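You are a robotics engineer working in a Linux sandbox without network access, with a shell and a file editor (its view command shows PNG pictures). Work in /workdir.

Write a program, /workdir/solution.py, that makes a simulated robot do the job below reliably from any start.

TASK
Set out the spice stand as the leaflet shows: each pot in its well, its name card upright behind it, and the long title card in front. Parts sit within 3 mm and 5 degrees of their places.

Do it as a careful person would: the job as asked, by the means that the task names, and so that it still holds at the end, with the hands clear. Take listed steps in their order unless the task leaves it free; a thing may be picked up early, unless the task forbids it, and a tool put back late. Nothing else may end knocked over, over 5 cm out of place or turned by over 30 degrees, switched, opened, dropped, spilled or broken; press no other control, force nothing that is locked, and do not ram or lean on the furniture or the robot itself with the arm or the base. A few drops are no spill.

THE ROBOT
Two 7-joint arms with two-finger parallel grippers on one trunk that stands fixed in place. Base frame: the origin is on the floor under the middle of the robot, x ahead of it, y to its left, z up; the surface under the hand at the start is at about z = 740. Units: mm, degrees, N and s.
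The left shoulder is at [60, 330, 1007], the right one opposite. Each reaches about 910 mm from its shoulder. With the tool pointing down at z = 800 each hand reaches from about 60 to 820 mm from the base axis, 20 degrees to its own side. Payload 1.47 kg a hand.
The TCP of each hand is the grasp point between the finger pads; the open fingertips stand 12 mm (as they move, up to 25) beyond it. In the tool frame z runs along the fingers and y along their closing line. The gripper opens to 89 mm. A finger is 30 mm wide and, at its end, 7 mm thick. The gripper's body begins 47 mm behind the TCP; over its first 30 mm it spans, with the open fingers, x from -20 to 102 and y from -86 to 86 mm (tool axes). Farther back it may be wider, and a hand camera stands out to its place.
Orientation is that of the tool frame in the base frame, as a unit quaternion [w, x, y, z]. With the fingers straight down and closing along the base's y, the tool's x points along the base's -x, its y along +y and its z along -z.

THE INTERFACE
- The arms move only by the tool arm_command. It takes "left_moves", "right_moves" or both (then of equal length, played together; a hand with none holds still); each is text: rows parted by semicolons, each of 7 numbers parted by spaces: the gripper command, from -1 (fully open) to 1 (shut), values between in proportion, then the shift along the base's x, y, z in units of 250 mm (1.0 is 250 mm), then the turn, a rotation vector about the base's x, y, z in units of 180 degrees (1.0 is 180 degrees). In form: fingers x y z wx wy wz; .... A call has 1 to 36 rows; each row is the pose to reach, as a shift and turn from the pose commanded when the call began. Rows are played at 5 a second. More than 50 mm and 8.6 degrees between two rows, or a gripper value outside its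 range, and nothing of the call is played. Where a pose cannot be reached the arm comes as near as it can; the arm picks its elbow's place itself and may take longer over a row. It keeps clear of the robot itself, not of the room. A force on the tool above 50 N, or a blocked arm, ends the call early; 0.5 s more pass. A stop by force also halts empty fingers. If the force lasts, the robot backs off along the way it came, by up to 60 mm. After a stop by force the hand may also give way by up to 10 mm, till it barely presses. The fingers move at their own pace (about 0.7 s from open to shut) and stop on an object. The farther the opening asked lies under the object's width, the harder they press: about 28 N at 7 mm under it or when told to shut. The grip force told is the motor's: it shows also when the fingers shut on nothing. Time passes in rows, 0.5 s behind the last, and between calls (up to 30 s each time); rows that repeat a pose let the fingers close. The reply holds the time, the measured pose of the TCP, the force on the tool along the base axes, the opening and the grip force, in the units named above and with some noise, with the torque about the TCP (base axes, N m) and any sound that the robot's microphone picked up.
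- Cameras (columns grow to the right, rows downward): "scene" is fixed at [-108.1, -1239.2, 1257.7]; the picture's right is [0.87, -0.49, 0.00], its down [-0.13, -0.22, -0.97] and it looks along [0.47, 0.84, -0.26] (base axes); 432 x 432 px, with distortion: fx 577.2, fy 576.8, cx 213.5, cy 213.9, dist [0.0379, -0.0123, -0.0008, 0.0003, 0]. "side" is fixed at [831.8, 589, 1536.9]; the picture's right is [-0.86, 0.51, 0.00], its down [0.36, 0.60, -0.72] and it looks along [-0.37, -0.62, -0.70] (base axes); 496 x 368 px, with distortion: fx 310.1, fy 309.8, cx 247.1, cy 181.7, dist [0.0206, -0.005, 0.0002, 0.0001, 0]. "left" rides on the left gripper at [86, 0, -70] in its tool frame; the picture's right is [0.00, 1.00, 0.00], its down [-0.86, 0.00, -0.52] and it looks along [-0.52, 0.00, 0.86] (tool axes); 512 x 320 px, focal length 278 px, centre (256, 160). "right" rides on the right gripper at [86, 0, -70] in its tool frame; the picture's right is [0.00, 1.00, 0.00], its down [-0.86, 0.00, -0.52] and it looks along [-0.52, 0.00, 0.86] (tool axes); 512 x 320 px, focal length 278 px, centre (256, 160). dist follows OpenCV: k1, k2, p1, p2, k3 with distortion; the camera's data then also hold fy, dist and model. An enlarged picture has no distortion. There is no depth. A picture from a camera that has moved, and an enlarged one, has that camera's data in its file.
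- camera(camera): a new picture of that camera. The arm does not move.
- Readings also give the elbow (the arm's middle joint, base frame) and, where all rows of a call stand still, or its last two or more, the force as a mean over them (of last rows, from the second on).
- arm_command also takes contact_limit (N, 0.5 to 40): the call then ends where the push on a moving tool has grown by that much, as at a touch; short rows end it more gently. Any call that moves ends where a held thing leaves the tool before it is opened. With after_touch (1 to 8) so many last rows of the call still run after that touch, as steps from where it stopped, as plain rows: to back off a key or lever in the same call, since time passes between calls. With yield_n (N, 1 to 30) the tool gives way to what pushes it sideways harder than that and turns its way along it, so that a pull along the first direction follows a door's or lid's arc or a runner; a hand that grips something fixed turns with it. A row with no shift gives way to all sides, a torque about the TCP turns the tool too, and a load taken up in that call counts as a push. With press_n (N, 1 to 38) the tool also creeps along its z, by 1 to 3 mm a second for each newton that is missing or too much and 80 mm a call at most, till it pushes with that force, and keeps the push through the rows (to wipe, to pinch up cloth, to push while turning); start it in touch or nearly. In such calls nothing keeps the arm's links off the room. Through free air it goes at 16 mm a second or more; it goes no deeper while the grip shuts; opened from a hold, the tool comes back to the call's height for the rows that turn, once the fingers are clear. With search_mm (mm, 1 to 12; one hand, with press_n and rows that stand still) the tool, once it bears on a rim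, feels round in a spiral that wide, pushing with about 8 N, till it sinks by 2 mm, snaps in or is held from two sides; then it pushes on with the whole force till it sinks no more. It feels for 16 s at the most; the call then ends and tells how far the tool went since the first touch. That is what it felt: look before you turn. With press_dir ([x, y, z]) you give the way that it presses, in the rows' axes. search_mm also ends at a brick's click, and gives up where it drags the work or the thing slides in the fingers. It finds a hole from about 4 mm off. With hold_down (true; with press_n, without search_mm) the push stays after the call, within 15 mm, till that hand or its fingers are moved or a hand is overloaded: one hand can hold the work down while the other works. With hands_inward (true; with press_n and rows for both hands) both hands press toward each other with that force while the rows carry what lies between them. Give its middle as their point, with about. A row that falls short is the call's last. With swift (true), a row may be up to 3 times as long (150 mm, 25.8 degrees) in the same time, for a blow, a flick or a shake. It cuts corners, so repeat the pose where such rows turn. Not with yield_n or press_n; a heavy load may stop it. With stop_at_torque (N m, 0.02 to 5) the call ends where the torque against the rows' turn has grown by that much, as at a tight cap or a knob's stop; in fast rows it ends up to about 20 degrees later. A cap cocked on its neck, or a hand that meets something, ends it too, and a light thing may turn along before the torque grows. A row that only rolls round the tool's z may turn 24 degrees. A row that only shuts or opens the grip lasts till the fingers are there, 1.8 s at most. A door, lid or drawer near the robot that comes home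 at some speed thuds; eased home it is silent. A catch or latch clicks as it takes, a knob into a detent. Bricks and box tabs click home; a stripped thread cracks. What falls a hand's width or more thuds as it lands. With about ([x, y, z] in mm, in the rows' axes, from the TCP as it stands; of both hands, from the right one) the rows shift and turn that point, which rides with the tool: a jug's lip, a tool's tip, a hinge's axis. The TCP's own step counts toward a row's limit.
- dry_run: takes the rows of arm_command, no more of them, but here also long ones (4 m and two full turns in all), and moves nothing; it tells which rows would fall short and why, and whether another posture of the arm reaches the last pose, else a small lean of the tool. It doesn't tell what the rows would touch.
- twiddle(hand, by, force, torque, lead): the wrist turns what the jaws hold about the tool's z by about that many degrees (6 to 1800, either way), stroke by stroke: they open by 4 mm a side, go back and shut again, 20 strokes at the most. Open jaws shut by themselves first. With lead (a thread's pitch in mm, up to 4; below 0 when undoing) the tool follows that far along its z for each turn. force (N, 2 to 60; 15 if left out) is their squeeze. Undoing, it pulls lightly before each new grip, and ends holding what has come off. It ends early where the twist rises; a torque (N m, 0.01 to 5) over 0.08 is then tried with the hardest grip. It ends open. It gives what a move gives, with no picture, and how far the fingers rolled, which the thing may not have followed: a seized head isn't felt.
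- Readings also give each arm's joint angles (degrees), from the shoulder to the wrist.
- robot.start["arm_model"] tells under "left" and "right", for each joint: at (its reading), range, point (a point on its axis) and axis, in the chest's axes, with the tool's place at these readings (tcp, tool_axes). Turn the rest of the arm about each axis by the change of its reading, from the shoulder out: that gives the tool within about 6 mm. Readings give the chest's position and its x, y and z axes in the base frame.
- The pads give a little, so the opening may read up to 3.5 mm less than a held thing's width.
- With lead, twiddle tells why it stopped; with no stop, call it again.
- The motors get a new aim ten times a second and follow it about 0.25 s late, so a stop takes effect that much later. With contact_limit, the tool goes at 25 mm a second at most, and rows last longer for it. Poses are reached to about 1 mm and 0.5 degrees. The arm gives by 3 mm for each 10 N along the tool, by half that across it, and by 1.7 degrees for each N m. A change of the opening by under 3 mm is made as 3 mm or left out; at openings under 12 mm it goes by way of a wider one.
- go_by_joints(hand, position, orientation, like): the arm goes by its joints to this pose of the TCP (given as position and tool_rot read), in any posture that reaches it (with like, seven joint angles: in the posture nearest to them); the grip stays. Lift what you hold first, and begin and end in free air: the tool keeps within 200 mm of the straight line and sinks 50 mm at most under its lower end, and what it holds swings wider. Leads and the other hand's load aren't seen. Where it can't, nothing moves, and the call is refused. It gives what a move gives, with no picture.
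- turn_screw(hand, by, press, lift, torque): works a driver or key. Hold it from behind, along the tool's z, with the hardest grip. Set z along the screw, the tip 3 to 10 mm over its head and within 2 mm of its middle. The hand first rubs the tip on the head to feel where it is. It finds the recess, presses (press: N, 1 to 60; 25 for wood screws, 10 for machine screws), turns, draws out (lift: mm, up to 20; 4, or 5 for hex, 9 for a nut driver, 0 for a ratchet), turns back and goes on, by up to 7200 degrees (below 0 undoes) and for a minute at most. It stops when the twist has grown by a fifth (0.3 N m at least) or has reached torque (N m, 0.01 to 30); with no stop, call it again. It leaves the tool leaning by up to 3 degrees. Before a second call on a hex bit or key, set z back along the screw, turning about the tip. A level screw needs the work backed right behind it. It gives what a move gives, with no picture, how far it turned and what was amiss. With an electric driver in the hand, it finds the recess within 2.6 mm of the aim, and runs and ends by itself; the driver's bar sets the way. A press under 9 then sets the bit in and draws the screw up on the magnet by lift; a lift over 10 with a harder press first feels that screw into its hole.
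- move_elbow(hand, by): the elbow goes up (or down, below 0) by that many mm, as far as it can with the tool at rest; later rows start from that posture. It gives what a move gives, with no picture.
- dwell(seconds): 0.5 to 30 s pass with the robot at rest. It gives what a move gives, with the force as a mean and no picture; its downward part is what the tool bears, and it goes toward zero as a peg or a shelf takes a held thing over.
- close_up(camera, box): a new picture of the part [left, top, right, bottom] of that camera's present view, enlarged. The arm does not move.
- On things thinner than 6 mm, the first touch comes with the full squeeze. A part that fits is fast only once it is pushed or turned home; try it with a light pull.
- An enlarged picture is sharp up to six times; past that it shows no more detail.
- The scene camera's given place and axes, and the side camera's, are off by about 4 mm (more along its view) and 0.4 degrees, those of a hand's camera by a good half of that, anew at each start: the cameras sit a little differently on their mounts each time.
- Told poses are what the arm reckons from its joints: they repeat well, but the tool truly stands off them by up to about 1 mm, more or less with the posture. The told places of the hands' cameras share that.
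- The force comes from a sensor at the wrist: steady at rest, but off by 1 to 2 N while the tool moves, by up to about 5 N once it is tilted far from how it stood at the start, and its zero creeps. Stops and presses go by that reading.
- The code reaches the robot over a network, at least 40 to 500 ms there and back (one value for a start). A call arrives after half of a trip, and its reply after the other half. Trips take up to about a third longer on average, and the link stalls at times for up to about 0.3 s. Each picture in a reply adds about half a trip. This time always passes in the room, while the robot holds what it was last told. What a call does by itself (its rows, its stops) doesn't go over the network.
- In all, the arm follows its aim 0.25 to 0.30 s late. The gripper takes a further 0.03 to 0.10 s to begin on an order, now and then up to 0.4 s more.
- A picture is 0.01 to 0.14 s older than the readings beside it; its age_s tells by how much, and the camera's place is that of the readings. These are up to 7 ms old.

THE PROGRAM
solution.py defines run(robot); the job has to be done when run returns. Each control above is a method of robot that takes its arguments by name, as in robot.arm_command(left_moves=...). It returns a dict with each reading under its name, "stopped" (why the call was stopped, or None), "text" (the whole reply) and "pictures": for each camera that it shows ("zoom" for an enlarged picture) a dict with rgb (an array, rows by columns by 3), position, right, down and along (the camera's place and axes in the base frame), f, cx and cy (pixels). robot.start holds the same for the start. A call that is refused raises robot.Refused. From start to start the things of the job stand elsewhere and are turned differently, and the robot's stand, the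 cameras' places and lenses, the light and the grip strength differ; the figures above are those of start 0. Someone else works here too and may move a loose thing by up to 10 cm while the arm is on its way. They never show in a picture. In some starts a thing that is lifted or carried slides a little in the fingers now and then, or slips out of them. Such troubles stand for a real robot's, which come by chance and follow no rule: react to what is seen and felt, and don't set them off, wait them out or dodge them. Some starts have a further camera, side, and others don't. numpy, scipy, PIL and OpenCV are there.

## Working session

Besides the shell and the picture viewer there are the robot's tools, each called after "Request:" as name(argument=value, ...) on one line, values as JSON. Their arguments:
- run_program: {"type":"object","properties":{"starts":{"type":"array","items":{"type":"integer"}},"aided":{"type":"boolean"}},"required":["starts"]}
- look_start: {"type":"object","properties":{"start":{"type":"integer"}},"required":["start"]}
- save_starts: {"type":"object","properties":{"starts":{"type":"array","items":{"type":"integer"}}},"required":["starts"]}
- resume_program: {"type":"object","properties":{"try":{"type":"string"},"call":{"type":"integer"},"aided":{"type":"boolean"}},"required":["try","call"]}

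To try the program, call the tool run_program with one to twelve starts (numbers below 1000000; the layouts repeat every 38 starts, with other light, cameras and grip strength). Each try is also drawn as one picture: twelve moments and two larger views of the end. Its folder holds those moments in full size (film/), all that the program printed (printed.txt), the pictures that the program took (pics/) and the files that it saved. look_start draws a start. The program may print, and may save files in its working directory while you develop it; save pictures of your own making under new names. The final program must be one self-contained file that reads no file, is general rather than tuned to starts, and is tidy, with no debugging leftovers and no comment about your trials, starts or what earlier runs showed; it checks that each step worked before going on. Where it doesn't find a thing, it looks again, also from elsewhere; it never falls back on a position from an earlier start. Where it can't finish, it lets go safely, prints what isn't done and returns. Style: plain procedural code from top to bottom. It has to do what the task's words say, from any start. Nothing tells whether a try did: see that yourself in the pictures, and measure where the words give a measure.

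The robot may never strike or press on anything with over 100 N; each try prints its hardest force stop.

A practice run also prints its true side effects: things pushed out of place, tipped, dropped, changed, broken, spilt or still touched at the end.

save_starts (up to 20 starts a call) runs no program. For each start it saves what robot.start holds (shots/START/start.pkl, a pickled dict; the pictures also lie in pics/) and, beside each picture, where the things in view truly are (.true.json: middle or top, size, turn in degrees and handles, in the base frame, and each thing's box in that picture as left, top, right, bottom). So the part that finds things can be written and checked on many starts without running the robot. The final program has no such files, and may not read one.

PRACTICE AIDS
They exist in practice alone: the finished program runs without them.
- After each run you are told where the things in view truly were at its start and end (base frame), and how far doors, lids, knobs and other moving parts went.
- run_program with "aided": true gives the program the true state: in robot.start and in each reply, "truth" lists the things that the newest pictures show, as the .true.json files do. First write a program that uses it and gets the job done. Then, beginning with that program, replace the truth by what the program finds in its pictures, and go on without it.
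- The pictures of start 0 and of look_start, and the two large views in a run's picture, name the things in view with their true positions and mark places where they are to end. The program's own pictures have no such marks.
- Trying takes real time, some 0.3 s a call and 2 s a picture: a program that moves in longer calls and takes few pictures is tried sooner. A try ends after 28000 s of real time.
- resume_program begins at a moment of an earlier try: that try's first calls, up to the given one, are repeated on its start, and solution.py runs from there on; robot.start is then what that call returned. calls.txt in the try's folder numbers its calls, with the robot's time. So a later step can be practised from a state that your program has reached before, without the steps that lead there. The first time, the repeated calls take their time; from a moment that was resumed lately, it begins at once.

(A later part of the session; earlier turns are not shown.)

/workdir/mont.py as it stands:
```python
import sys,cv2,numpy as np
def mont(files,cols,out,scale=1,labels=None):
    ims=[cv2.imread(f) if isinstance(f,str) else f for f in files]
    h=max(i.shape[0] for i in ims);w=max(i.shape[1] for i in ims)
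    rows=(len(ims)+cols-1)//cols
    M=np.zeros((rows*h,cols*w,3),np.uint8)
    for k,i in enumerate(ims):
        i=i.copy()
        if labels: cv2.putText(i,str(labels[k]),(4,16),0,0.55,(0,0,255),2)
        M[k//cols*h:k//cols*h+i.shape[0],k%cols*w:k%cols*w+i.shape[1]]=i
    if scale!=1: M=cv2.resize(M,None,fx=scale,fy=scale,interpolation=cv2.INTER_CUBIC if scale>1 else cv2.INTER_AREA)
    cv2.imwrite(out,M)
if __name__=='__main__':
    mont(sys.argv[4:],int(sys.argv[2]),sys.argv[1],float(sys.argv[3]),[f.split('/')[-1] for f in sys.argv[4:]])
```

Request:
run_program(starts=[17,20,5,8,22,24,31,36], aided=true)

```text
start 17: the program ran to its end; ended at 97 s after 54 calls; force stops 0; side effects: none; picture: runs/010_start17/film.png
truly, at the start (base frame, mm): spice stand middle [686.0, -15.0, 768.0], turned 4.0 degrees; paprika pot middle [661.0, 172.0, 771.0], turned -101.0 degrees; paprika name card middle [777.0, -367.0, 785.0], turned -87.0 degrees; turmeric pot middle [599.0, 268.0, 771.0], turned -101.0 degrees; turmeric name card middle [768.0, -223.0, 785.0], turned -87.0 degrees; oregano pot middle [740.0, 157.0, 771.0], turned -101.0 degrees; oregano name card middle [688.0, -228.0, 785.0], turned -87.0 degrees; salt pot middle [677.0, 253.0, 771.0], turned -101.0 degrees; salt name card middle [697.0, -372.0, 785.0], turned -87.0 degrees; pepper pot middle [593.0, 200.0, 771.0], turned 7.0 degrees; pepper name card middle [773.0, -295.0, 785.0], turned -87.0 degrees; sumac pot middle [756.0, 237.0, 771.0], turned -101.0 degrees; sumac name card middle [693.0, -300.0, 785.0], turned -87.0 degrees; long title card middle [613.0, -305.0, 771.0], turned -87.0 degrees; red lead middle [606.0, -560.0, 743.0]; blue lead middle [606.0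, -710.0, 743.0]
truly, at the end (base frame, mm): spice stand middle [686.0, -15.0, 768.0], turned 4.0 degrees; paprika pot middle [661.0, 172.0, 771.0], turned -101.0 degrees; paprika name card middle [777.0, -367.0, 785.0], turned -87.0 degrees; turmeric pot middle [599.0, 268.0, 771.0], turned -101.0 degrees; turmeric name card middle [768.0, -223.0, 785.0], turned -87.0 degrees; oregano pot middle [740.0, 157.0, 771.0], turned -101.0 degrees; oregano name card middle [688.0, -228.0, 785.0], turned -87.0 degrees; salt pot middle [677.0, 253.0, 771.0], turned -101.0 degrees; salt name card middle [697.0, -372.0, 785.0], turned -87.0 degrees; pepper pot middle [593.0, 200.0, 771.0], turned 7.0 degrees; pepper name card middle [773.0, -295.0, 785.0], turned -87.0 degrees; sumac pot middle [756.0, 237.0, 771.0], turned -101.0 degrees; sumac name card middle [693.0, -300.0, 785.0], turned -87.0 degrees; long title card middle [613.0, -305.0, 771.0], turned -87.0 degrees; red lead middle [606.0, -560.0, 743.0]; grey card board middle [693.0, -300.0, 752.0], turned -87.0 degrees
left [ 400  380 1020] err [0.  0.1 0.3] [-0.03  0.11  0.02] j7 -141.8 phi 27 [-0.2, -0.2, -0.1]
right [ 400 -380 1020] err [-0.3 -0.1 -0.1] [ 0.07 -0.14 -0.17] j7 -144.8 phi 333 [-0.1, -0.1, -0.1]
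left [ 540  230 1030] err [ 0.3 -0.5  0. ] [-0.03  0.13  0.03] j7 -151.8 phi 22 [-0.3, 0.1, 0.0]
    [ 0.2 -0.4  0.1]
    [ 0.2 -0.4  0.1]
left [576. -15. 920.] err [-0.1 -0.1 -0.2] [-0.    0.    0.34] j7 -149.0 phi 34 [-0.1, 0.2, 0.0]
left [600. -55. 900.] err [-0.4  0.  -0.3] [ 0.08  0.24 -0.08] j7 -62.5 phi 125 [-0.1, 0.2, -0.2]
left [600.  25. 900.] err [ 0.1 -0.4  0.3] [-0.24 -0.08  0.  ] j7 98.4 phi 299 [0.0, 0.2, 0.0]
left [ 400  380 1020] err [-0.2  0.3  0.7] [-0.01 -0.36  0.17] j7 -113.1 phi 27 [0.1, 0.0, 0.2]
right [ 540 -230 1030] err [-0.6  0.3 -0.4] [ 0.14  0.12 -0.02] j7 -152.6 phi 338 [0.0, 0.3, -0.2]
    [-0.6  0.2 -0.3]
    [-0.6  0.2 -0.3]
right [576. -15. 920.] err [-0.1  0.1 -0.1] [ 0.11 -0.11  0.  ] j7 -148.8 phi 329 [0.0, 0.0, -0.1]
right [600. -55. 900.] err [ 0.3 -0.1 -0.1] [0.   0.   0.16] j7 100.0 phi 63 [0.1, 0.1, 0.2]
right [600.  25. 900.] err [-0.6  0.   0. ] [0. 0. 0.] j7 -60.6 phi 237 [0.2, 0.1, 0.0]
right [ 400 -380 1020] err [0.5 0.8 1. ] [ 0.07 -0.14 -0.02] j7 -139.5 phi 333 [0.2, 0.1, -0.1]

start 20: the program ran to its end; ended at 79 s after 54 calls; force stops 0; side effects: none; picture: runs/010_start20/film.png
truly, at the start (base frame, mm): spice stand middle [686.0, 74.0, 768.0], turned 87.0 degrees; paprika pot middle [666.0, 278.0, 771.0], turned -84.0 degrees; paprika name card middle [766.0, -290.0, 785.0], turned -83.0 degrees; turmeric pot middle [577.0, 351.0, 771.0], turned -84.0 degrees; turmeric name card middle [748.0, -147.0, 785.0], turned -83.0 degrees; oregano pot middle [745.0, 287.0, 771.0], turned -84.0 degrees; oregano name card middle [668.0, -157.0, 785.0], turned -83.0 degrees; salt pot middle [664.0, 347.0, 771.0], turned -151.0 degrees; salt name card middle [686.0, -300.0, 785.0], turned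 -83.0 degrees; pepper pot middle [586.0, 269.0, 771.0], turned -84.0 degrees; pepper name card middle [757.0, -218.0, 785.0], turned -83.0 degrees; sumac pot middle [736.0, 368.0, 771.0], turned -84.0 degrees; sumac name card middle [677.0, -229.0, 785.0], turned -83.0 degrees; long title card middle [598.0, -239.0, 771.0], turned -83.0 degrees; blue lead middle [606.0, -610.0, 743.0]; grey pot board middle [661.0, 319.0, 746.0], turned -84.0 degrees
truly, at the end (base frame, mm): spice stand middle [686.0, 74.0, 768.0], turned 87.0 degrees; paprika pot middle [666.0, 278.0, 771.0], turned -84.0 degrees; paprika name card middle [766.0, -290.0, 785.0], turned -83.0 degrees; turmeric pot middle [577.0, 351.0, 771.0], turned -84.0 degrees; turmeric name card middle [748.0, -147.0, 785.0], turned -83.0 degrees; oregano pot middle [745.0, 287.0, 771.0], turned -84.0 degrees; oregano name card middle [668.0, -157.0, 785.0], turned -83.0 degrees; salt pot middle [664.0, 347.0, 771.0], turned -151.0 degrees; salt name card middle [686.0, -300.0, 785.0], turned -83.0 degrees; pepper pot middle [586.0, 269.0, 771.0], turned -84.0 degrees; pepper name card middle [757.0, -218.0, 785.0], turned -83.0 degrees; sumac pot middle [736.0, 368.0, 771.0], turned -84.0 degrees; sumac name card middle [677.0, -229.0, 785.0], turned -83.0 degrees; long title card middle [598.0, -239.0, 771.0], turned -83.0 degrees; red lead middle [606.0, -460.0, 743.0]; grey pot board middle [661.0, 319.0, 746.0], turned -84.0 degrees
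left [ 400  380 1020] err [ 0.1 -0.2 -0.3] [-0.04 -0.25  0.06] j7 -141.5 phi 27 [0.1, 0.0, 0.1]
right [ 400 -380 1020] err [-0.3 -0.1  0.4] [-0.14 -0.07 -0.02] j7 -144.7 phi 333 [-0.1, -0.1, 0.1]
left [ 540  230 1030] err [-0.2 -0.7 -0.9] [ 0.11 -0.09  0.04] j7 -151.5 phi 22 [0.0, -0.2, -0.2]
    [-0.3 -0.6 -0.9]
    [-0.3 -0.6 -0.8]
left [576.  74. 920.] err [-0.1 -0.2 -0.5] [-0.11  0.11 -0.11] j7 -157.1 phi 26 [0.0, 0.1, 0.2]
left [600.  34. 900.] err [-0.4  0.2 -0.1] [-0.08 -0.08  0.16] j7 -70.6 phi 119 [0.0, -0.1, 0.0]
left [600. 114. 900.] err [ 0.1  0.  -0.1] [-0.    0.16  0.16] j7 89.4 phi 292 [-0.1, -0.2, 0.1]
left [ 400  380 1020] err [-0.1 -0.5 -0.4] [-0.22 -0.43  0.02] j7 -112.7 phi 27 [-0.3, -0.3, -0.3]
right [ 540 -230 1030] err [-0.2  0.1 -0.5] [ 0.11 -0.11  0.09] j7 -152.7 phi 338 [0.3, -0.2, 0.6]
    [-0.2  0.1 -0.5]
    [-0.2  0.1 -0.5]
right [576.  74. 920.] err [-0.5 -0.1 -0.7] [ 0.   -0.23 -0.23] j7 -140.9 phi 322 [0.0, 0.1, 0.0]
right [600.  34. 900.] err [-0.1  0.   0.2] [ 0.08  0.24 -0.16] j7 108.0 phi 56 [0.0, 0.1, 0.0]
right [600. 114. 900.] err [-0.5  0.4  0. ] [-0.08 -0.24  0.16] j7 -54.2 phi 231 [-0.1, 0.0, -0.1]
right [ 400 -380 1020] err [-0.7  0.3 -0.7] [ 0.   -0.    0.09] j7 -137.5 phi 333 [0.1, -0.2, 0.0]

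start 5: the program ran to its end; ended at 93 s after 54 calls; force stops 0; side effects: none; picture: runs/010_start5/film.png
truly, at the start (base frame, mm): spice stand middle [685.0, 27.0, 768.0], turned -91.0 degrees; paprika pot middle [660.0, 234.0, 771.0], turned -107.0 degrees; paprika name card middle [774.0, -310.0, 785.0], turned -84.0 degrees; turmeric pot middle [607.0, 335.0, 771.0], turned -107.0 degrees; turmeric name card middle [760.0, -167.0, 785.0], turned -84.0 degrees; oregano pot middle [737.0, 211.0, 771.0], turned -107.0 degrees; oregano name card middle [680.0, -175.0, 785.0], turned -84.0 degrees; salt pot middle [684.0, 312.0, 771.0], turned -107.0 degrees; salt name card middle [695.0, -318.0, 785.0], turned -84.0 degrees; pepper pot middle [592.0, 247.0, 771.0], turned 85.0 degrees; pepper name card middle [767.0, -239.0, 785.0], turned -84.0 degrees; sumac pot middle [760.0, 290.0, 771.0], turned -107.0 degrees; sumac name card middle [687.0, -247.0, 785.0], turned -84.0 degrees; long title card middle [608.0, -254.0, 771.0], turned -84.0 degrees; grey pot board middle [672.0, 273.0, 746.0], turned -107.0 degrees; blue lead middle [606.0, -660.0, 743.0]
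truly, at the end (base frame, mm): spice stand middle [685.0, 27.0, 768.0], turned -91.0 degrees; paprika pot middle [660.0, 234.0, 771.0], turned -107.0 degrees; paprika name card middle [774.0, -310.0, 785.0], turned -84.0 degrees; turmeric pot middle [607.0, 335.0, 771.0], turned -107.0 degrees; turmeric name card middle [760.0, -167.0, 785.0], turned -84.0 degrees; oregano pot middle [737.0, 211.0, 771.0], turned -107.0 degrees; oregano name card middle [680.0, -175.0, 785.0], turned -84.0 degrees; salt pot middle [684.0, 312.0, 771.0], turned -107.0 degrees; salt name card middle [695.0, -318.0, 785.0], turned -84.0 degrees; pepper pot middle [592.0, 247.0, 771.0], turned 85.0 degrees; pepper name card middle [767.0, -239.0, 785.0], turned -84.0 degrees; sumac pot middle [760.0, 290.0, 771.0], turned -107.0 degrees; sumac name card middle [687.0, -247.0, 785.0], turned -84.0 degrees; long title card middle [608.0, -254.0, 771.0], turned -84.0 degrees; red lead middle [606.0, -510.0, 743.0]; grey pot board middle [672.0, 273.0, 746.0], turned -107.0 degrees
left [ 400  380 1020] err [-0.2  0.   0.2] [ 0.14 -0.07 -0.2 ] j7 -125.0 phi 27 [0.1, -0.3, 0.2]
right [ 400 -380 1020] err [ 0.  -0.1 -0.1] [-0.    0.    0.09] j7 -137.1 phi 333 [0.1, 0.0, 0.2]
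left [ 540  230 1030] err [0.5 0.4 0.9] [ 0.22  0.04 -0.06] j7 -142.8 phi 22 [0.0, -0.4, 0.2]
    [0.5 0.5 0.9]
    [0.4 0.5 0.8]
left [575.  27. 920.] err [-0.2 -0.1  0. ] [-0.    0.11  0.  ] j7 -166.5 phi 30 [0.1, 0.0, 0.0]
left [600. -13. 900.] err [0.5 0.2 0.1] [-0.24 -0.24  0.  ] j7 -79.1 phi 122 [0.0, 0.3, 0.2]
left [600.  67. 900.] err [-0.1  0.4  0.2] [ 0.08  0.08 -0.16] j7 83.1 phi 296 [-0.1, -0.1, 0.1]
left [ 400  380 1020] err [ 0.1  0.7 -0.3] [-0.07 -0.14  0.02] j7 -168.2 phi 27 [0.1, 0.2, 0.2]
right [ 540 -230 1030] err [ 0.1  0.2 -0.7] [-0.11 -0.09 -0.04] j7 -150.2 phi 338 [0.0, -0.2, 0.3]
    [ 0.   0.1 -0.7]
    [ 0.   0.1 -0.7]
right [575.  27. 920.] err [-0.1  0.  -0.7] [ 0.   -0.11 -0.  ] j7 -151.9 phi 325 [0.2, -0.2, 0.6]
right [600. -13. 900.] err [0.1 0.4 0. ] [-0.24 -0.08 -0.  ] j7 96.3 phi 60 [0.3, -0.2, 0.3]
right [600.  67. 900.] err [ 0.   0.  -0.1] [ 0.   -0.16  0.16] j7 -65.0 phi 234 [0.1, -0.2, 0.3]
right [ 400 -380 1020] err [ 0.9  0.6 -0.2] [-0.21 -0.29 -0.17] j7 -126.6 phi 333 [0.4, 0.3, 0.5]

start 8: the program ran to its end; ended at 88 s after 54 calls; force stops 0; side effects: none; picture: runs/010_start8/film.png
truly, at the start (base frame, mm): spice stand middle [641.0, 73.0, 768.0], turned -92.0 degrees; paprika pot middle [665.0, 284.0, 771.0], turned -104.0 degrees; paprika name card middle [773.0, -265.0, 785.0], turned -85.0 degrees; turmeric pot middle [608.0, 384.0, 771.0], turned -104.0 degrees; turmeric name card middle [759.0, -122.0, 785.0], turned -85.0 degrees; oregano pot middle [738.0, 253.0, 771.0], turned 123.0 degrees; oregano name card middle [680.0, -129.0, 785.0], turned -85.0 degrees; salt pot middle [683.0, 344.0, 771.0], turned 74.0 degrees; salt name card middle [693.0, -272.0, 785.0], turned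 -85.0 degrees; pepper pot middle [588.0, 304.0, 771.0], turned -104.0 degrees; pepper name card middle [766.0, -193.0, 785.0], turned -85.0 degrees; sumac pot middle [758.0, 328.0, 771.0], turned -108.0 degrees; sumac name card middle [686.0, -201.0, 785.0], turned -85.0 degrees; long title card middle [607.0, -208.0, 771.0], turned -85.0 degrees; blue lead middle [606.0, -610.0, 743.0]; yellow lead middle [606.0, -760.0, 743.0]
truly, at the end (base frame, mm): spice stand middle [641.0, 73.0, 768.0], turned -92.0 degrees; paprika pot middle [665.0, 284.0, 771.0], turned -104.0 degrees; paprika name card middle [773.0, -265.0, 785.0], turned -85.0 degrees; turmeric pot middle [608.0, 384.0, 771.0], turned -104.0 degrees; turmeric name card middle [759.0, -122.0, 785.0], turned -85.0 degrees; oregano pot middle [738.0, 253.0, 771.0], turned 123.0 degrees; oregano name card middle [680.0, -129.0, 785.0], turned -85.0 degrees; salt pot middle [683.0, 344.0, 771.0], turned 74.0 degrees; salt name card middle [693.0, -272.0, 785.0], turned -85.0 degrees; pepper pot middle [588.0, 304.0, 771.0], turned -104.0 degrees; pepper name card middle [766.0, -193.0, 785.0], turned -85.0 degrees; sumac pot middle [758.0, 328.0, 771.0], turned -108.0 degrees; sumac name card middle [686.0, -201.0, 785.0], turned -85.0 degrees; long title card middle [607.0, -208.0, 771.0], turned -85.0 degrees; red lead middle [606.0, -460.0, 743.0]; grey pot board middle [675.0, 324.0, 746.0], turned -104.0 degrees
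left [ 400  380 1020] err [-0.1 -0.4  0.7] [ 0.25 -0.04 -0.09] j7 -131.5 phi 27 [-0.2, 0.0, 0.0]
right [ 400 -380 1020] err [ 0.4 -0.2  0.1] [-0.18 -0.18 -0.02] j7 -136.6 phi 333 [-0.4, -0.2, -0.2]
left [ 540  230 1030] err [-0.4 -0.1  0.2] [ 0.1   0.14 -0.07] j7 -148.4 phi 22 [-0.2, -0.2, 0.4]
    [-0.4  0.1  0.2]
    [-0.4  0.1  0.2]
left [531.  73. 920.] err [ 0.1 -0.2 -0.1] [-0.11  0.23  0.11] j7 -160.8 phi 29 [-0.3, 0.0, 0.0]
left [600.  33. 900.] err [-0.3 -0.3  0.4] [-0.08 -0.08 -0.08] j7 -78.9 phi 119 [0.1, -0.2, 0.2]
left [600. 113. 900.] err [ 0.1  0.  -0.2] [0.16 0.   0.16] j7 80.7 phi 292 [0.3, 0.3, 0.4]
left [ 400  380 1020] err [-0.7  0.1 -0.4] [ 0.07 -0.22  0.02] j7 -165.9 phi 27 [0.0, 0.3, 0.4]
right [ 540 -230 1030] err [ 0.3 -0.3  0.3] [ 0.05  0.24 -0.15] j7 -150.3 phi 338 [-0.4, 0.1, 0.8]
    [ 0.2 -0.3  0.3]
    [ 0.2 -0.3  0.3]
right [531.  73. 920.] err [-0.2  0.1 -0.1] [0.11 0.11 0.  ] j7 -145.6 phi 319 [-0.2, -0.2, 0.3]
right [600.  33. 900.] err [ 0.  -0.2  0. ] [-0.16 -0.    0.16] j7 102.2 phi 56 [-0.1, -0.3, 0.0]
right [600. 113. 900.] err [-0.3 -0.2  0.2] [ 0.08 -0.24 -0.16] j7 -59.3 phi 231 [-0.2, -0.4, 0.3]
right [ 400 -380 1020] err [-0.3  0.1 -0.4] [ 0.04 -0.25 -0.17] j7 -125.6 phi 333 [0.0, -0.2, 0.3]

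start 22: the program crashed; ended at 81 s after 50 calls; force stops 0; side effects: none; picture: runs/010_start22/film.png
truly, at the start (base frame, mm): spice stand middle [626.0, 109.0, 768.0], turned -88.0 degrees; paprika pot middle [624.0, 326.0, 771.0], turned -102.0 degrees; paprika name card middle [719.0, -206.0, 785.0], turned -87.0 degrees; turmeric pot middle [563.0, 423.0, 771.0], turned -102.0 degrees; turmeric name card middle [713.0, -62.0, 785.0], turned -87.0 degrees; oregano pot middle [702.0, 309.0, 771.0], turned -102.0 degrees; oregano name card middle [633.0, -65.0, 785.0], turned -87.0 degrees; salt pot middle [657.0, 397.0, 771.0], turned 159.0 degrees; salt name card middle [639.0, -209.0, 785.0], turned -87.0 degrees; pepper pot middle [546.0, 342.0, 771.0], turned -102.0 degrees; pepper name card middle [716.0, -134.0, 785.0], turned -87.0 degrees; sumac pot middle [719.0, 389.0, 771.0], turned -102.0 degrees; sumac name card middle [636.0, -137.0, 785.0], turned -87.0 degrees; long title card middle [556.0, -141.0, 771.0], turned -87.0 degrees; grey pot board middle [632.0, 366.0, 746.0], turned -102.0 degrees; grey card board middle [636.0, -137.0, 752.0], turned -87.0 degrees
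truly, at the end (base frame, mm): spice stand middle [626.0, 109.0, 768.0], turned -88.0 degrees; paprika pot middle [624.0, 326.0, 771.0], turned -102.0 degrees; paprika name card middle [719.0, -206.0, 785.0], turned -87.0 degrees; turmeric pot middle [563.0, 423.0, 771.0], turned -102.0 degrees; turmeric name card middle [713.0, -62.0, 785.0], turned -87.0 degrees; oregano pot middle [702.0, 309.0, 771.0], turned -102.0 degrees; oregano name card middle [633.0, -65.0, 785.0], turned -87.0 degrees; salt pot middle [657.0, 397.0, 771.0], turned 159.0 degrees; salt name card middle [639.0, -209.0, 785.0], turned -87.0 degrees; pepper pot middle [546.0, 342.0, 771.0], turned -102.0 degrees; pepper name card middle [716.0, -134.0, 785.0], turned -87.0 degrees; sumac pot middle [719.0, 389.0, 771.0], turned -102.0 degrees; sumac name card middle [636.0, -137.0, 785.0], turned -87.0 degrees; long title card middle [556.0, -141.0, 771.0], turned -87.0 degrees; grey pot board middle [632.0, 366.0, 746.0], turned -102.0 degrees; spice stand leaflet middle [884.0, 115.0, 873.0], turned -90.0 degrees
left [ 400  380 1020] err [0.2 0.3 0.1] [0.11 0.03 0.02] j7 -156.9 phi 27 [0.0, 0.2, 0.0]
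right [ 400 -380 1020] err [-0.4  0.2  0. ] [ 0.11 -0.03  0.09] j7 -144.6 phi 333 [-0.2, 0.0, 0.1]
left [ 540  230 1030] err [-0.6 -0.1 -0.6] [-0.14  0.01  0.13] j7 -156.0 phi 22 [-0.1, 0.2, 0.1]
    [-0.6 -0.1 -0.6]
    [-0.6 -0.1 -0.5]
left [516. 109. 920.] err [-0.4  0.1  0.3] [0.23 0.   0.11] j7 -149.7 phi 26 [0.0, 0.2, 0.1]
left [600.  69. 900.] err [0.  0.4 0.3] [-0.08 -0.24  0.  ] j7 -59.6 phi 116 [0.0, -0.1, -0.1]
left [600. 149. 900.] err [-0.1  0.1 -0.2] [-0.32  0.   -0.16] j7 103.7 phi 289 [-0.1, -0.1, -0.1]
left [ 400  380 1020] err [-0.4 -0.1 -0.9] [-0.18 -0.18  0.02] j7 -139.9 phi 27 [-0.2, -0.3, -0.1]
right [ 540 -230 1030] err [-0.2  0.6 -0.2] [0.01 0.02 0.08] j7 -152.5 phi 338 [0.0, -0.2, 0.2]
    [-0.3  0.5 -0.2]
    [-0.3  0.5 -0.2]
right [516. 109. 920.] err [-0.4  0.1  0.4] [ 0.   -0.11  0.11] j7 -134.7 phi 316 [0.0, -0.1, 0.3]
right [600.  69. 900.] err [-0.2  0.5  0. ] [ 0.08 -0.08  0.16] j7 112.5 phi 54 [0.0, -0.1, 0.3]
SHORT None 70.0]
right hand out of reach, approached as far as the arm can: row 19 (row 19: the arm is stretched; short by 3.0 mm and 4.0 degrees)
right joints allow a turn about the tool's z of: [190.0, -160.0]
chest position: [0.1, -0.1, 1007.0]
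chest axes: [[1.0, 0.0, 0.0], [0.0, 1.0, 0.0], [0.0, 0.0, 1.0]]
Traceback (most recent call last):
  File "solution.py", line 83, in run
    go(robot,h,p,R,still=3); note(robot.dwell(seconds=1)); pic=snap(robot,h,h+'_c%d'%k)
    ~~^^^^^^^^^^^^^^^^^^^^^
  File "solution.py", line 51, in go
    r=note(robot.arm_command(**{h+'_moves':t},**kw)); AIM[h]=part[-1]
           ~~~~~~~~~~~~~~~~~^^^^^^^^^^^^^^^^^^^^^^^
Refused: row 1 steps farther than a row can; nothing moved

start 24: the program ran to its end; ended at 80 s after 54 calls; force stops 0; side effects: none; picture: runs/010_start24/film.png
truly, at the start (base frame, mm): spice stand middle [616.0, 3.0, 768.0], turned -92.0 degrees; paprika pot middle [608.0, 225.0, 771.0], turned -106.0 degrees; paprika name card middle [700.0, -344.0, 785.0], turned -87.0 degrees; turmeric pot middle [553.0, 325.0, 771.0], turned -106.0 degrees; turmeric name card middle [693.0, -200.0, 785.0], turned -87.0 degrees; oregano pot middle [685.0, 204.0, 771.0], turned -106.0 degrees; oregano name card middle [613.0, -204.0, 785.0], turned -87.0 degrees; salt pot middle [630.0, 304.0, 771.0], turned -106.0 degrees; salt name card middle [620.0, -348.0, 785.0], turned -87.0 degrees; pepper pot middle [542.0, 234.0, 771.0], turned -91.0 degrees; pepper name card middle [697.0, -272.0, 785.0], turned -87.0 degrees; sumac pot middle [707.0, 283.0, 771.0], turned -106.0 degrees; sumac name card middle [617.0, -276.0, 785.0], turned -87.0 degrees; long title card middle [537.0, -280.0, 771.0], turned -87.0 degrees; blue lead middle [556.0, -660.0, 743.0]; grey pot board middle [619.0, 265.0, 746.0], turned -106.0 degrees
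truly, at the end (base frame, mm): spice stand middle [616.0, 3.0, 768.0], turned -92.0 degrees; paprika pot middle [608.0, 225.0, 771.0], turned -106.0 degrees; paprika name card middle [700.0, -344.0, 785.0], turned -87.0 degrees; turmeric pot middle [553.0, 325.0, 771.0], turned -106.0 degrees; turmeric name card middle [693.0, -200.0, 785.0], turned -87.0 degrees; oregano pot middle [685.0, 204.0, 771.0], turned -106.0 degrees; oregano name card middle [613.0, -204.0, 785.0], turned -87.0 degrees; salt pot middle [630.0, 304.0, 771.0], turned -106.0 degrees; salt name card middle [620.0, -348.0, 785.0], turned -87.0 degrees; pepper pot middle [542.0, 234.0, 771.0], turned -91.0 degrees; pepper name card middle [697.0, -272.0, 785.0], turned -87.0 degrees; sumac pot middle [707.0, 283.0, 771.0], turned -106.0 degrees; sumac name card middle [617.0, -276.0, 785.0], turned -87.0 degrees; long title card middle [537.0, -280.0, 771.0], turned -87.0 degrees; red lead middle [556.0, -510.0, 743.0]; grey card board middle [617.0, -276.0, 752.0], turned -87.0 degrees
left [ 400  380 1020] err [0.  0.2 0. ] [ 0.03 -0.11  0.17] j7 -126.7 phi 27 [0.0, -0.2, -0.3]
right [ 400 -380 1020] err [ 0.4 -0.1 -0.6] [-0.07 -0.22 -0.02] j7 -137.8 phi 333 [0.0, 0.1, 0.1]
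left [ 540  230 1030] err [ 0.4 -0.4  0.1] [ 0.22 -0.08  0.06] j7 -145.0 phi 22 [-0.3, 0.1, -0.7]
    [ 0.3 -0.3  0. ]
    [ 0.3 -0.3  0. ]
left [506.   3. 920.] err [-0.2  0.3 -0.7] [ 0.11  0.   -0.11] j7 -156.7 phi 36 [0.1, -0.3, -0.4]
left [600. -37. 900.] err [-0.1 -0.2 -0.5] [-0.  0.  0.] j7 -74.6 phi 124 [0.1, -0.1, -0.4]
left [600.  43. 900.] err [-0.3 -0.2 -0.3] [-0.   -0.16  0.  ] j7 87.6 phi 298 [0.1, -0.3, -0.2]
left [ 400  380 1020] err [-0.3  0.1 -0.4] [-0.11 -0.03  0.02] j7 -166.8 phi 27 [0.0, -0.5, 0.0]
right [ 540 -230 1030] err [-0.1  0.6 -0.3] [0.02 0.13 0.08] j7 -150.7 phi 338 [0.0, -0.2, 0.0]
    [-0.2  0.5 -0.3]
    [-0.2  0.5 -0.3]
right [506.   3. 920.] err [ 0.2 -0.1 -0.5] [ 0.   -0.11  0.  ] j7 -147.9 phi 323 [-0.1, -0.2, -0.1]
right [600. -37. 900.] err [ 0.6 -0.1  0.2] [ 0.    0.16 -0.16] j7 96.2 phi 62 [-0.2, -0.1, -0.1]
right [600.  43. 900.] err [0.5 0.1 0.4] [-0.16 -0.    0.  ] j7 -64.2 phi 235 [0.0, 0.0, -0.1]
right [ 400 -380 1020] err [ 1.1 -0.1  0.4] [-0.03 -0.11  0.2 ] j7 -132.4 phi 333 [0.0, -0.3, -0.1]

start 31: the program ran to its end; ended at 92 s after 54 calls; force stops 0; side effects: none; picture: runs/010_start31/film.png
truly, at the start (base frame, mm): spice stand middle [685.0, -76.0, 768.0], turned -92.0 degrees; paprika pot middle [682.0, 118.0, 771.0], turned -89.0 degrees; paprika name card middle [737.0, -428.0, 785.0], turned -101.0 degrees; turmeric pot middle [600.0, 198.0, 771.0], turned -89.0 degrees; turmeric name card middle [765.0, -287.0, 785.0], turned -101.0 degrees; oregano pot middle [762.0, 120.0, 771.0], turned -89.0 degrees; oregano name card middle [687.0, -272.0, 785.0], turned -101.0 degrees; salt pot middle [680.0, 200.0, 771.0], turned -89.0 degrees; salt name card middle [658.0, -413.0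, 785.0], turned -101.0 degrees; pepper pot middle [602.0, 116.0, 771.0], turned -89.0 degrees; pepper name card middle [751.0, -358.0, 785.0], turned -101.0 degrees; sumac pot middle [751.0, 190.0, 771.0], turned 47.0 degrees; sumac name card middle [673.0, -342.0, 785.0], turned -101.0 degrees; long title card middle [594.0, -326.0, 771.0], turned -101.0 degrees; grey pot board middle [681.0, 159.0, 746.0], turned -89.0 degrees
truly, at the end (base frame, mm): spice stand middle [685.0, -76.0, 768.0], turned -92.0 degrees; paprika pot middle [682.0, 118.0, 771.0], turned -89.0 degrees; paprika name card middle [737.0, -428.0, 785.0], turned -101.0 degrees; turmeric pot middle [600.0, 198.0, 771.0], turned -89.0 degrees; turmeric name card middle [765.0, -287.0, 785.0], turned -101.0 degrees; oregano pot middle [762.0, 120.0, 771.0], turned -89.0 degrees; oregano name card middle [687.0, -272.0, 785.0], turned -101.0 degrees; salt pot middle [680.0, 200.0, 771.0], turned -89.0 degrees; salt name card middle [658.0, -413.0, 785.0], turned -101.0 degrees; pepper pot middle [602.0, 116.0, 771.0], turned -89.0 degrees; pepper name card middle [751.0, -358.0, 785.0], turned -101.0 degrees; sumac pot middle [751.0, 190.0, 771.0], turned 47.0 degrees; sumac name card middle [673.0, -342.0, 785.0], turned -101.0 degrees; long title card middle [594.0, -326.0, 771.0], turned -101.0 degrees; grey card board middle [673.0, -342.0, 752.0], turned -101.0 degrees; red lead middle [606.0, -610.0, 743.0]
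left [ 400  380 1020] err [ 0.3 -0.2 -0.2] [0.11 0.03 0.02] j7 -133.1 phi 27 [-0.4, 0.0, 0.1]
right [ 400 -380 1020] err [ 0.1  0.1 -0.3] [ 0.03  0.11 -0.17] j7 -145.4 phi 333 [-0.2, 0.0, -0.2]
left [ 540  230 1030] err [ 0.  -0.3 -0.2] [-0.02  0.13 -0.08] j7 -149.2 phi 22 [-0.4, -0.1, 0.0]
    [ 0.  -0.1 -0.2]
    [ 0.  -0.2 -0.1]
left [575. -76. 920.] err [ 0.  -0.1  0.1] [-0.   -0.11 -0.23] j7 -150.9 phi 38 [-0.4, 0.0, 0.2]
left [ 600. -116.  900.] err [ 0.3  0.2 -0.2] [ 0.08  0.08 -0.16] j7 -60.1 phi 130 [-0.3, 0.1, 0.7]
left [600. -36. 900.] err [-0.4  0.1  0.2] [-0.16 -0.16  0.  ] j7 101.6 phi 304 [0.0, 0.0, 0.0]
left [ 400  380 1020] err [0.3 0.5 0.1] [-0.22 -0.43 -0.09] j7 -107.8 phi 27 [-0.4, -0.2, -0.3]
right [ 540 -230 1030] err [-0.1  0.4 -0.2] [-0.09  0.25  0.07] j7 -152.8 phi 338 [-0.1, 0.0, -0.3]
    [-0.2  0.3 -0.2]
    [-0.2  0.3 -0.2]
right [575. -76. 920.] err [ 0.3  0.2 -0.5] [ 0.   -0.23 -0.11] j7 -154.2 phi 334 [-0.2, 0.0, 0.3]
right [ 600. -116.  900.] err [ 0.1 -0.4 -0.2] [ 0.08 -0.24 -0.  ] j7 96.7 phi 68 [-0.3, 0.1, 0.3]
right [600. -36. 900.] err [0.  0.4 0. ] [-0.08 -0.24  0.08] j7 -64.6 phi 241 [-0.4, -0.1, 0.3]
right [ 400 -380 1020] err [ 0.7  0.4 -0.5] [-0.15  0.29  0.09] j7 -141.3 phi 333 [-0.1, 0.1, 0.3]

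start 36: the program ran to its end; ended at 83 s after 52 calls; force stops 0; side effects: none; picture: runs/010_start36/film.png
truly, at the start (base frame, mm): spice stand middle [692.0, -81.0, 768.0], turned -92.0 degrees; paprika pot middle [673.0, 135.0, 771.0], turned 114.0 degrees; paprika name card middle [743.0, -446.0, 785.0], turned -96.0 degrees; turmeric pot middle [608.0, 204.0, 771.0], turned -89.0 degrees; turmeric name card middle [758.0, -303.0, 785.0], turned -96.0 degrees; oregano pot middle [769.0, 124.0, 771.0], turned -89.0 degrees; oregano name card middle [678.0, -295.0, 785.0], turned -96.0 degrees; salt pot middle [672.0, 208.0, 771.0], turned 0.0 degrees; salt name card middle [664.0, -438.0, 785.0], turned -96.0 degrees; pepper pot middle [609.0, 122.0, 771.0], turned -89.0 degrees; pepper name card middle [751.0, -374.0, 785.0], turned -96.0 degrees; sumac pot middle [759.0, 190.0, 771.0], turned 175.0 degrees; sumac name card middle [671.0, -366.0, 785.0], turned -96.0 degrees; long title card middle [592.0, -358.0, 771.0], turned -96.0 degrees; grey pot board middle [689.0, 164.0, 746.0], turned -89.0 degrees
truly, at the end (base frame, mm): spice stand middle [692.0, -81.0, 768.0], turned -92.0 degrees; paprika pot middle [673.0, 135.0, 771.0], turned 114.0 degrees; paprika name card middle [743.0, -446.0, 785.0], turned -96.0 degrees; turmeric pot middle [608.0, 204.0, 771.0], turned -89.0 degrees; turmeric name card middle [758.0, -303.0, 785.0], turned -96.0 degrees; oregano pot middle [769.0, 124.0, 771.0], turned -89.0 degrees; oregano name card middle [678.0, -295.0, 785.0], turned -96.0 degrees; salt pot middle [672.0, 208.0, 771.0], turned 0.0 degrees; salt name card middle [664.0, -438.0, 785.0], turned -96.0 degrees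; pepper pot middle [609.0, 122.0, 771.0], turned -89.0 degrees; pepper name card middle [751.0, -374.0, 785.0], turned -96.0 degrees; sumac pot middle [759.0, 190.0, 771.0], turned 175.0 degrees; sumac name card middle [671.0, -366.0, 785.0], turned -96.0 degrees; long title card middle [592.0, -358.0, 771.0], turned -96.0 degrees; grey card board middle [671.0, -366.0, 752.0], turned -96.0 degrees; red lead middle [606.0, -610.0, 743.0]
left [ 400  380 1020] err [-0.6  0.4  0.1] [ 0.03 -0.11 -0.2 ] j7 -141.7 phi 27 [0.5, -0.8, 0.5]
right [ 400 -380 1020] err [-0.3  0.   0.1] [ 0.11 -0.03  0.2 ] j7 -121.9 phi 333 [-0.4, -0.3, 0.4]
left [ 540  230 1030] err [-0.1  0.   0. ] [-0.01 -0.1   0.03] j7 -151.6 phi 22 [1.1, -0.4, 0.5]
    [-0.2  0.2  0. ]
    [-0.2  0.2  0. ]
left [582. -81. 920.] err [-0.1 -0.2 -0.1] [ 0.11 -0.11  0.  ] j7 -144.1 phi 38 [0.2, -0.3, 0.5]
left [ 600. -121.  900.] err [ 0.1 -0.3  0.1] [ 0.08  0.08 -0.16] j7 -54.6 phi 130 [0.5, -0.5, 0.5]
left [600. -41. 900.] err [-0.5 -0.2  0.3] [-0.08 -0.24 -0.08] j7 106.3 phi 304 [0.4, -0.1, 0.3]
left [ 400  380 1020] err [-0.2 -0.2  0. ] [-0.03  0.11 -0.2 ] j7 -115.5 phi 27 [0.0, -1.0, -0.3]
right [ 540 -230 1030] err [ 0.2 -0.1 -0.2] [ 0.03 -0.11 -0.27] j7 -137.4 phi 338 [0.0, 0.1, -0.1]
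    [ 0.1 -0.1 -0.3]
    [ 0.1 -0.1 -0.3]
right [582. -81. 920.] err [-0.3  0.3 -0.8] [0.   0.11 0.11] j7 -133.0 phi 334 [-0.2, -0.1, 0.0]
right [ 600. -121.  900.] err [0.3 0.3 0.1] [0.   0.16 0.16] j7 129.0 phi 69 [-0.6, 0.1, 0.4]
right [600. -41. 900.] err [ 0.1 -0.2 -0.5] [ 0.24 -0.08  0.  ] j7 -32.9 phi 242 [-0.2, 0.3, 0.0]
right [ 400 -380 1020] err [-0.4  0.9  0.4] [-0.14 -0.44 -0.02] j7 -102.1 phi 333 [-0.1, 0.8, 0.6]
```

```bash
cd /workdir; grep -l SHORT runs/010*/printed.txt; python3 -c "
from mont import *; import glob
R=sorted(glob.glob('runs/009_*')+glob.glob('runs/010_*'))
mont([r+'/'+n+'.png' for r in R for n in ('right_s','left_s')],4,'v/a.png',0.95,[r[-7:] for r in R for n in (0,1)])
"
```

```text
runs/010_start22/printed.txt
```

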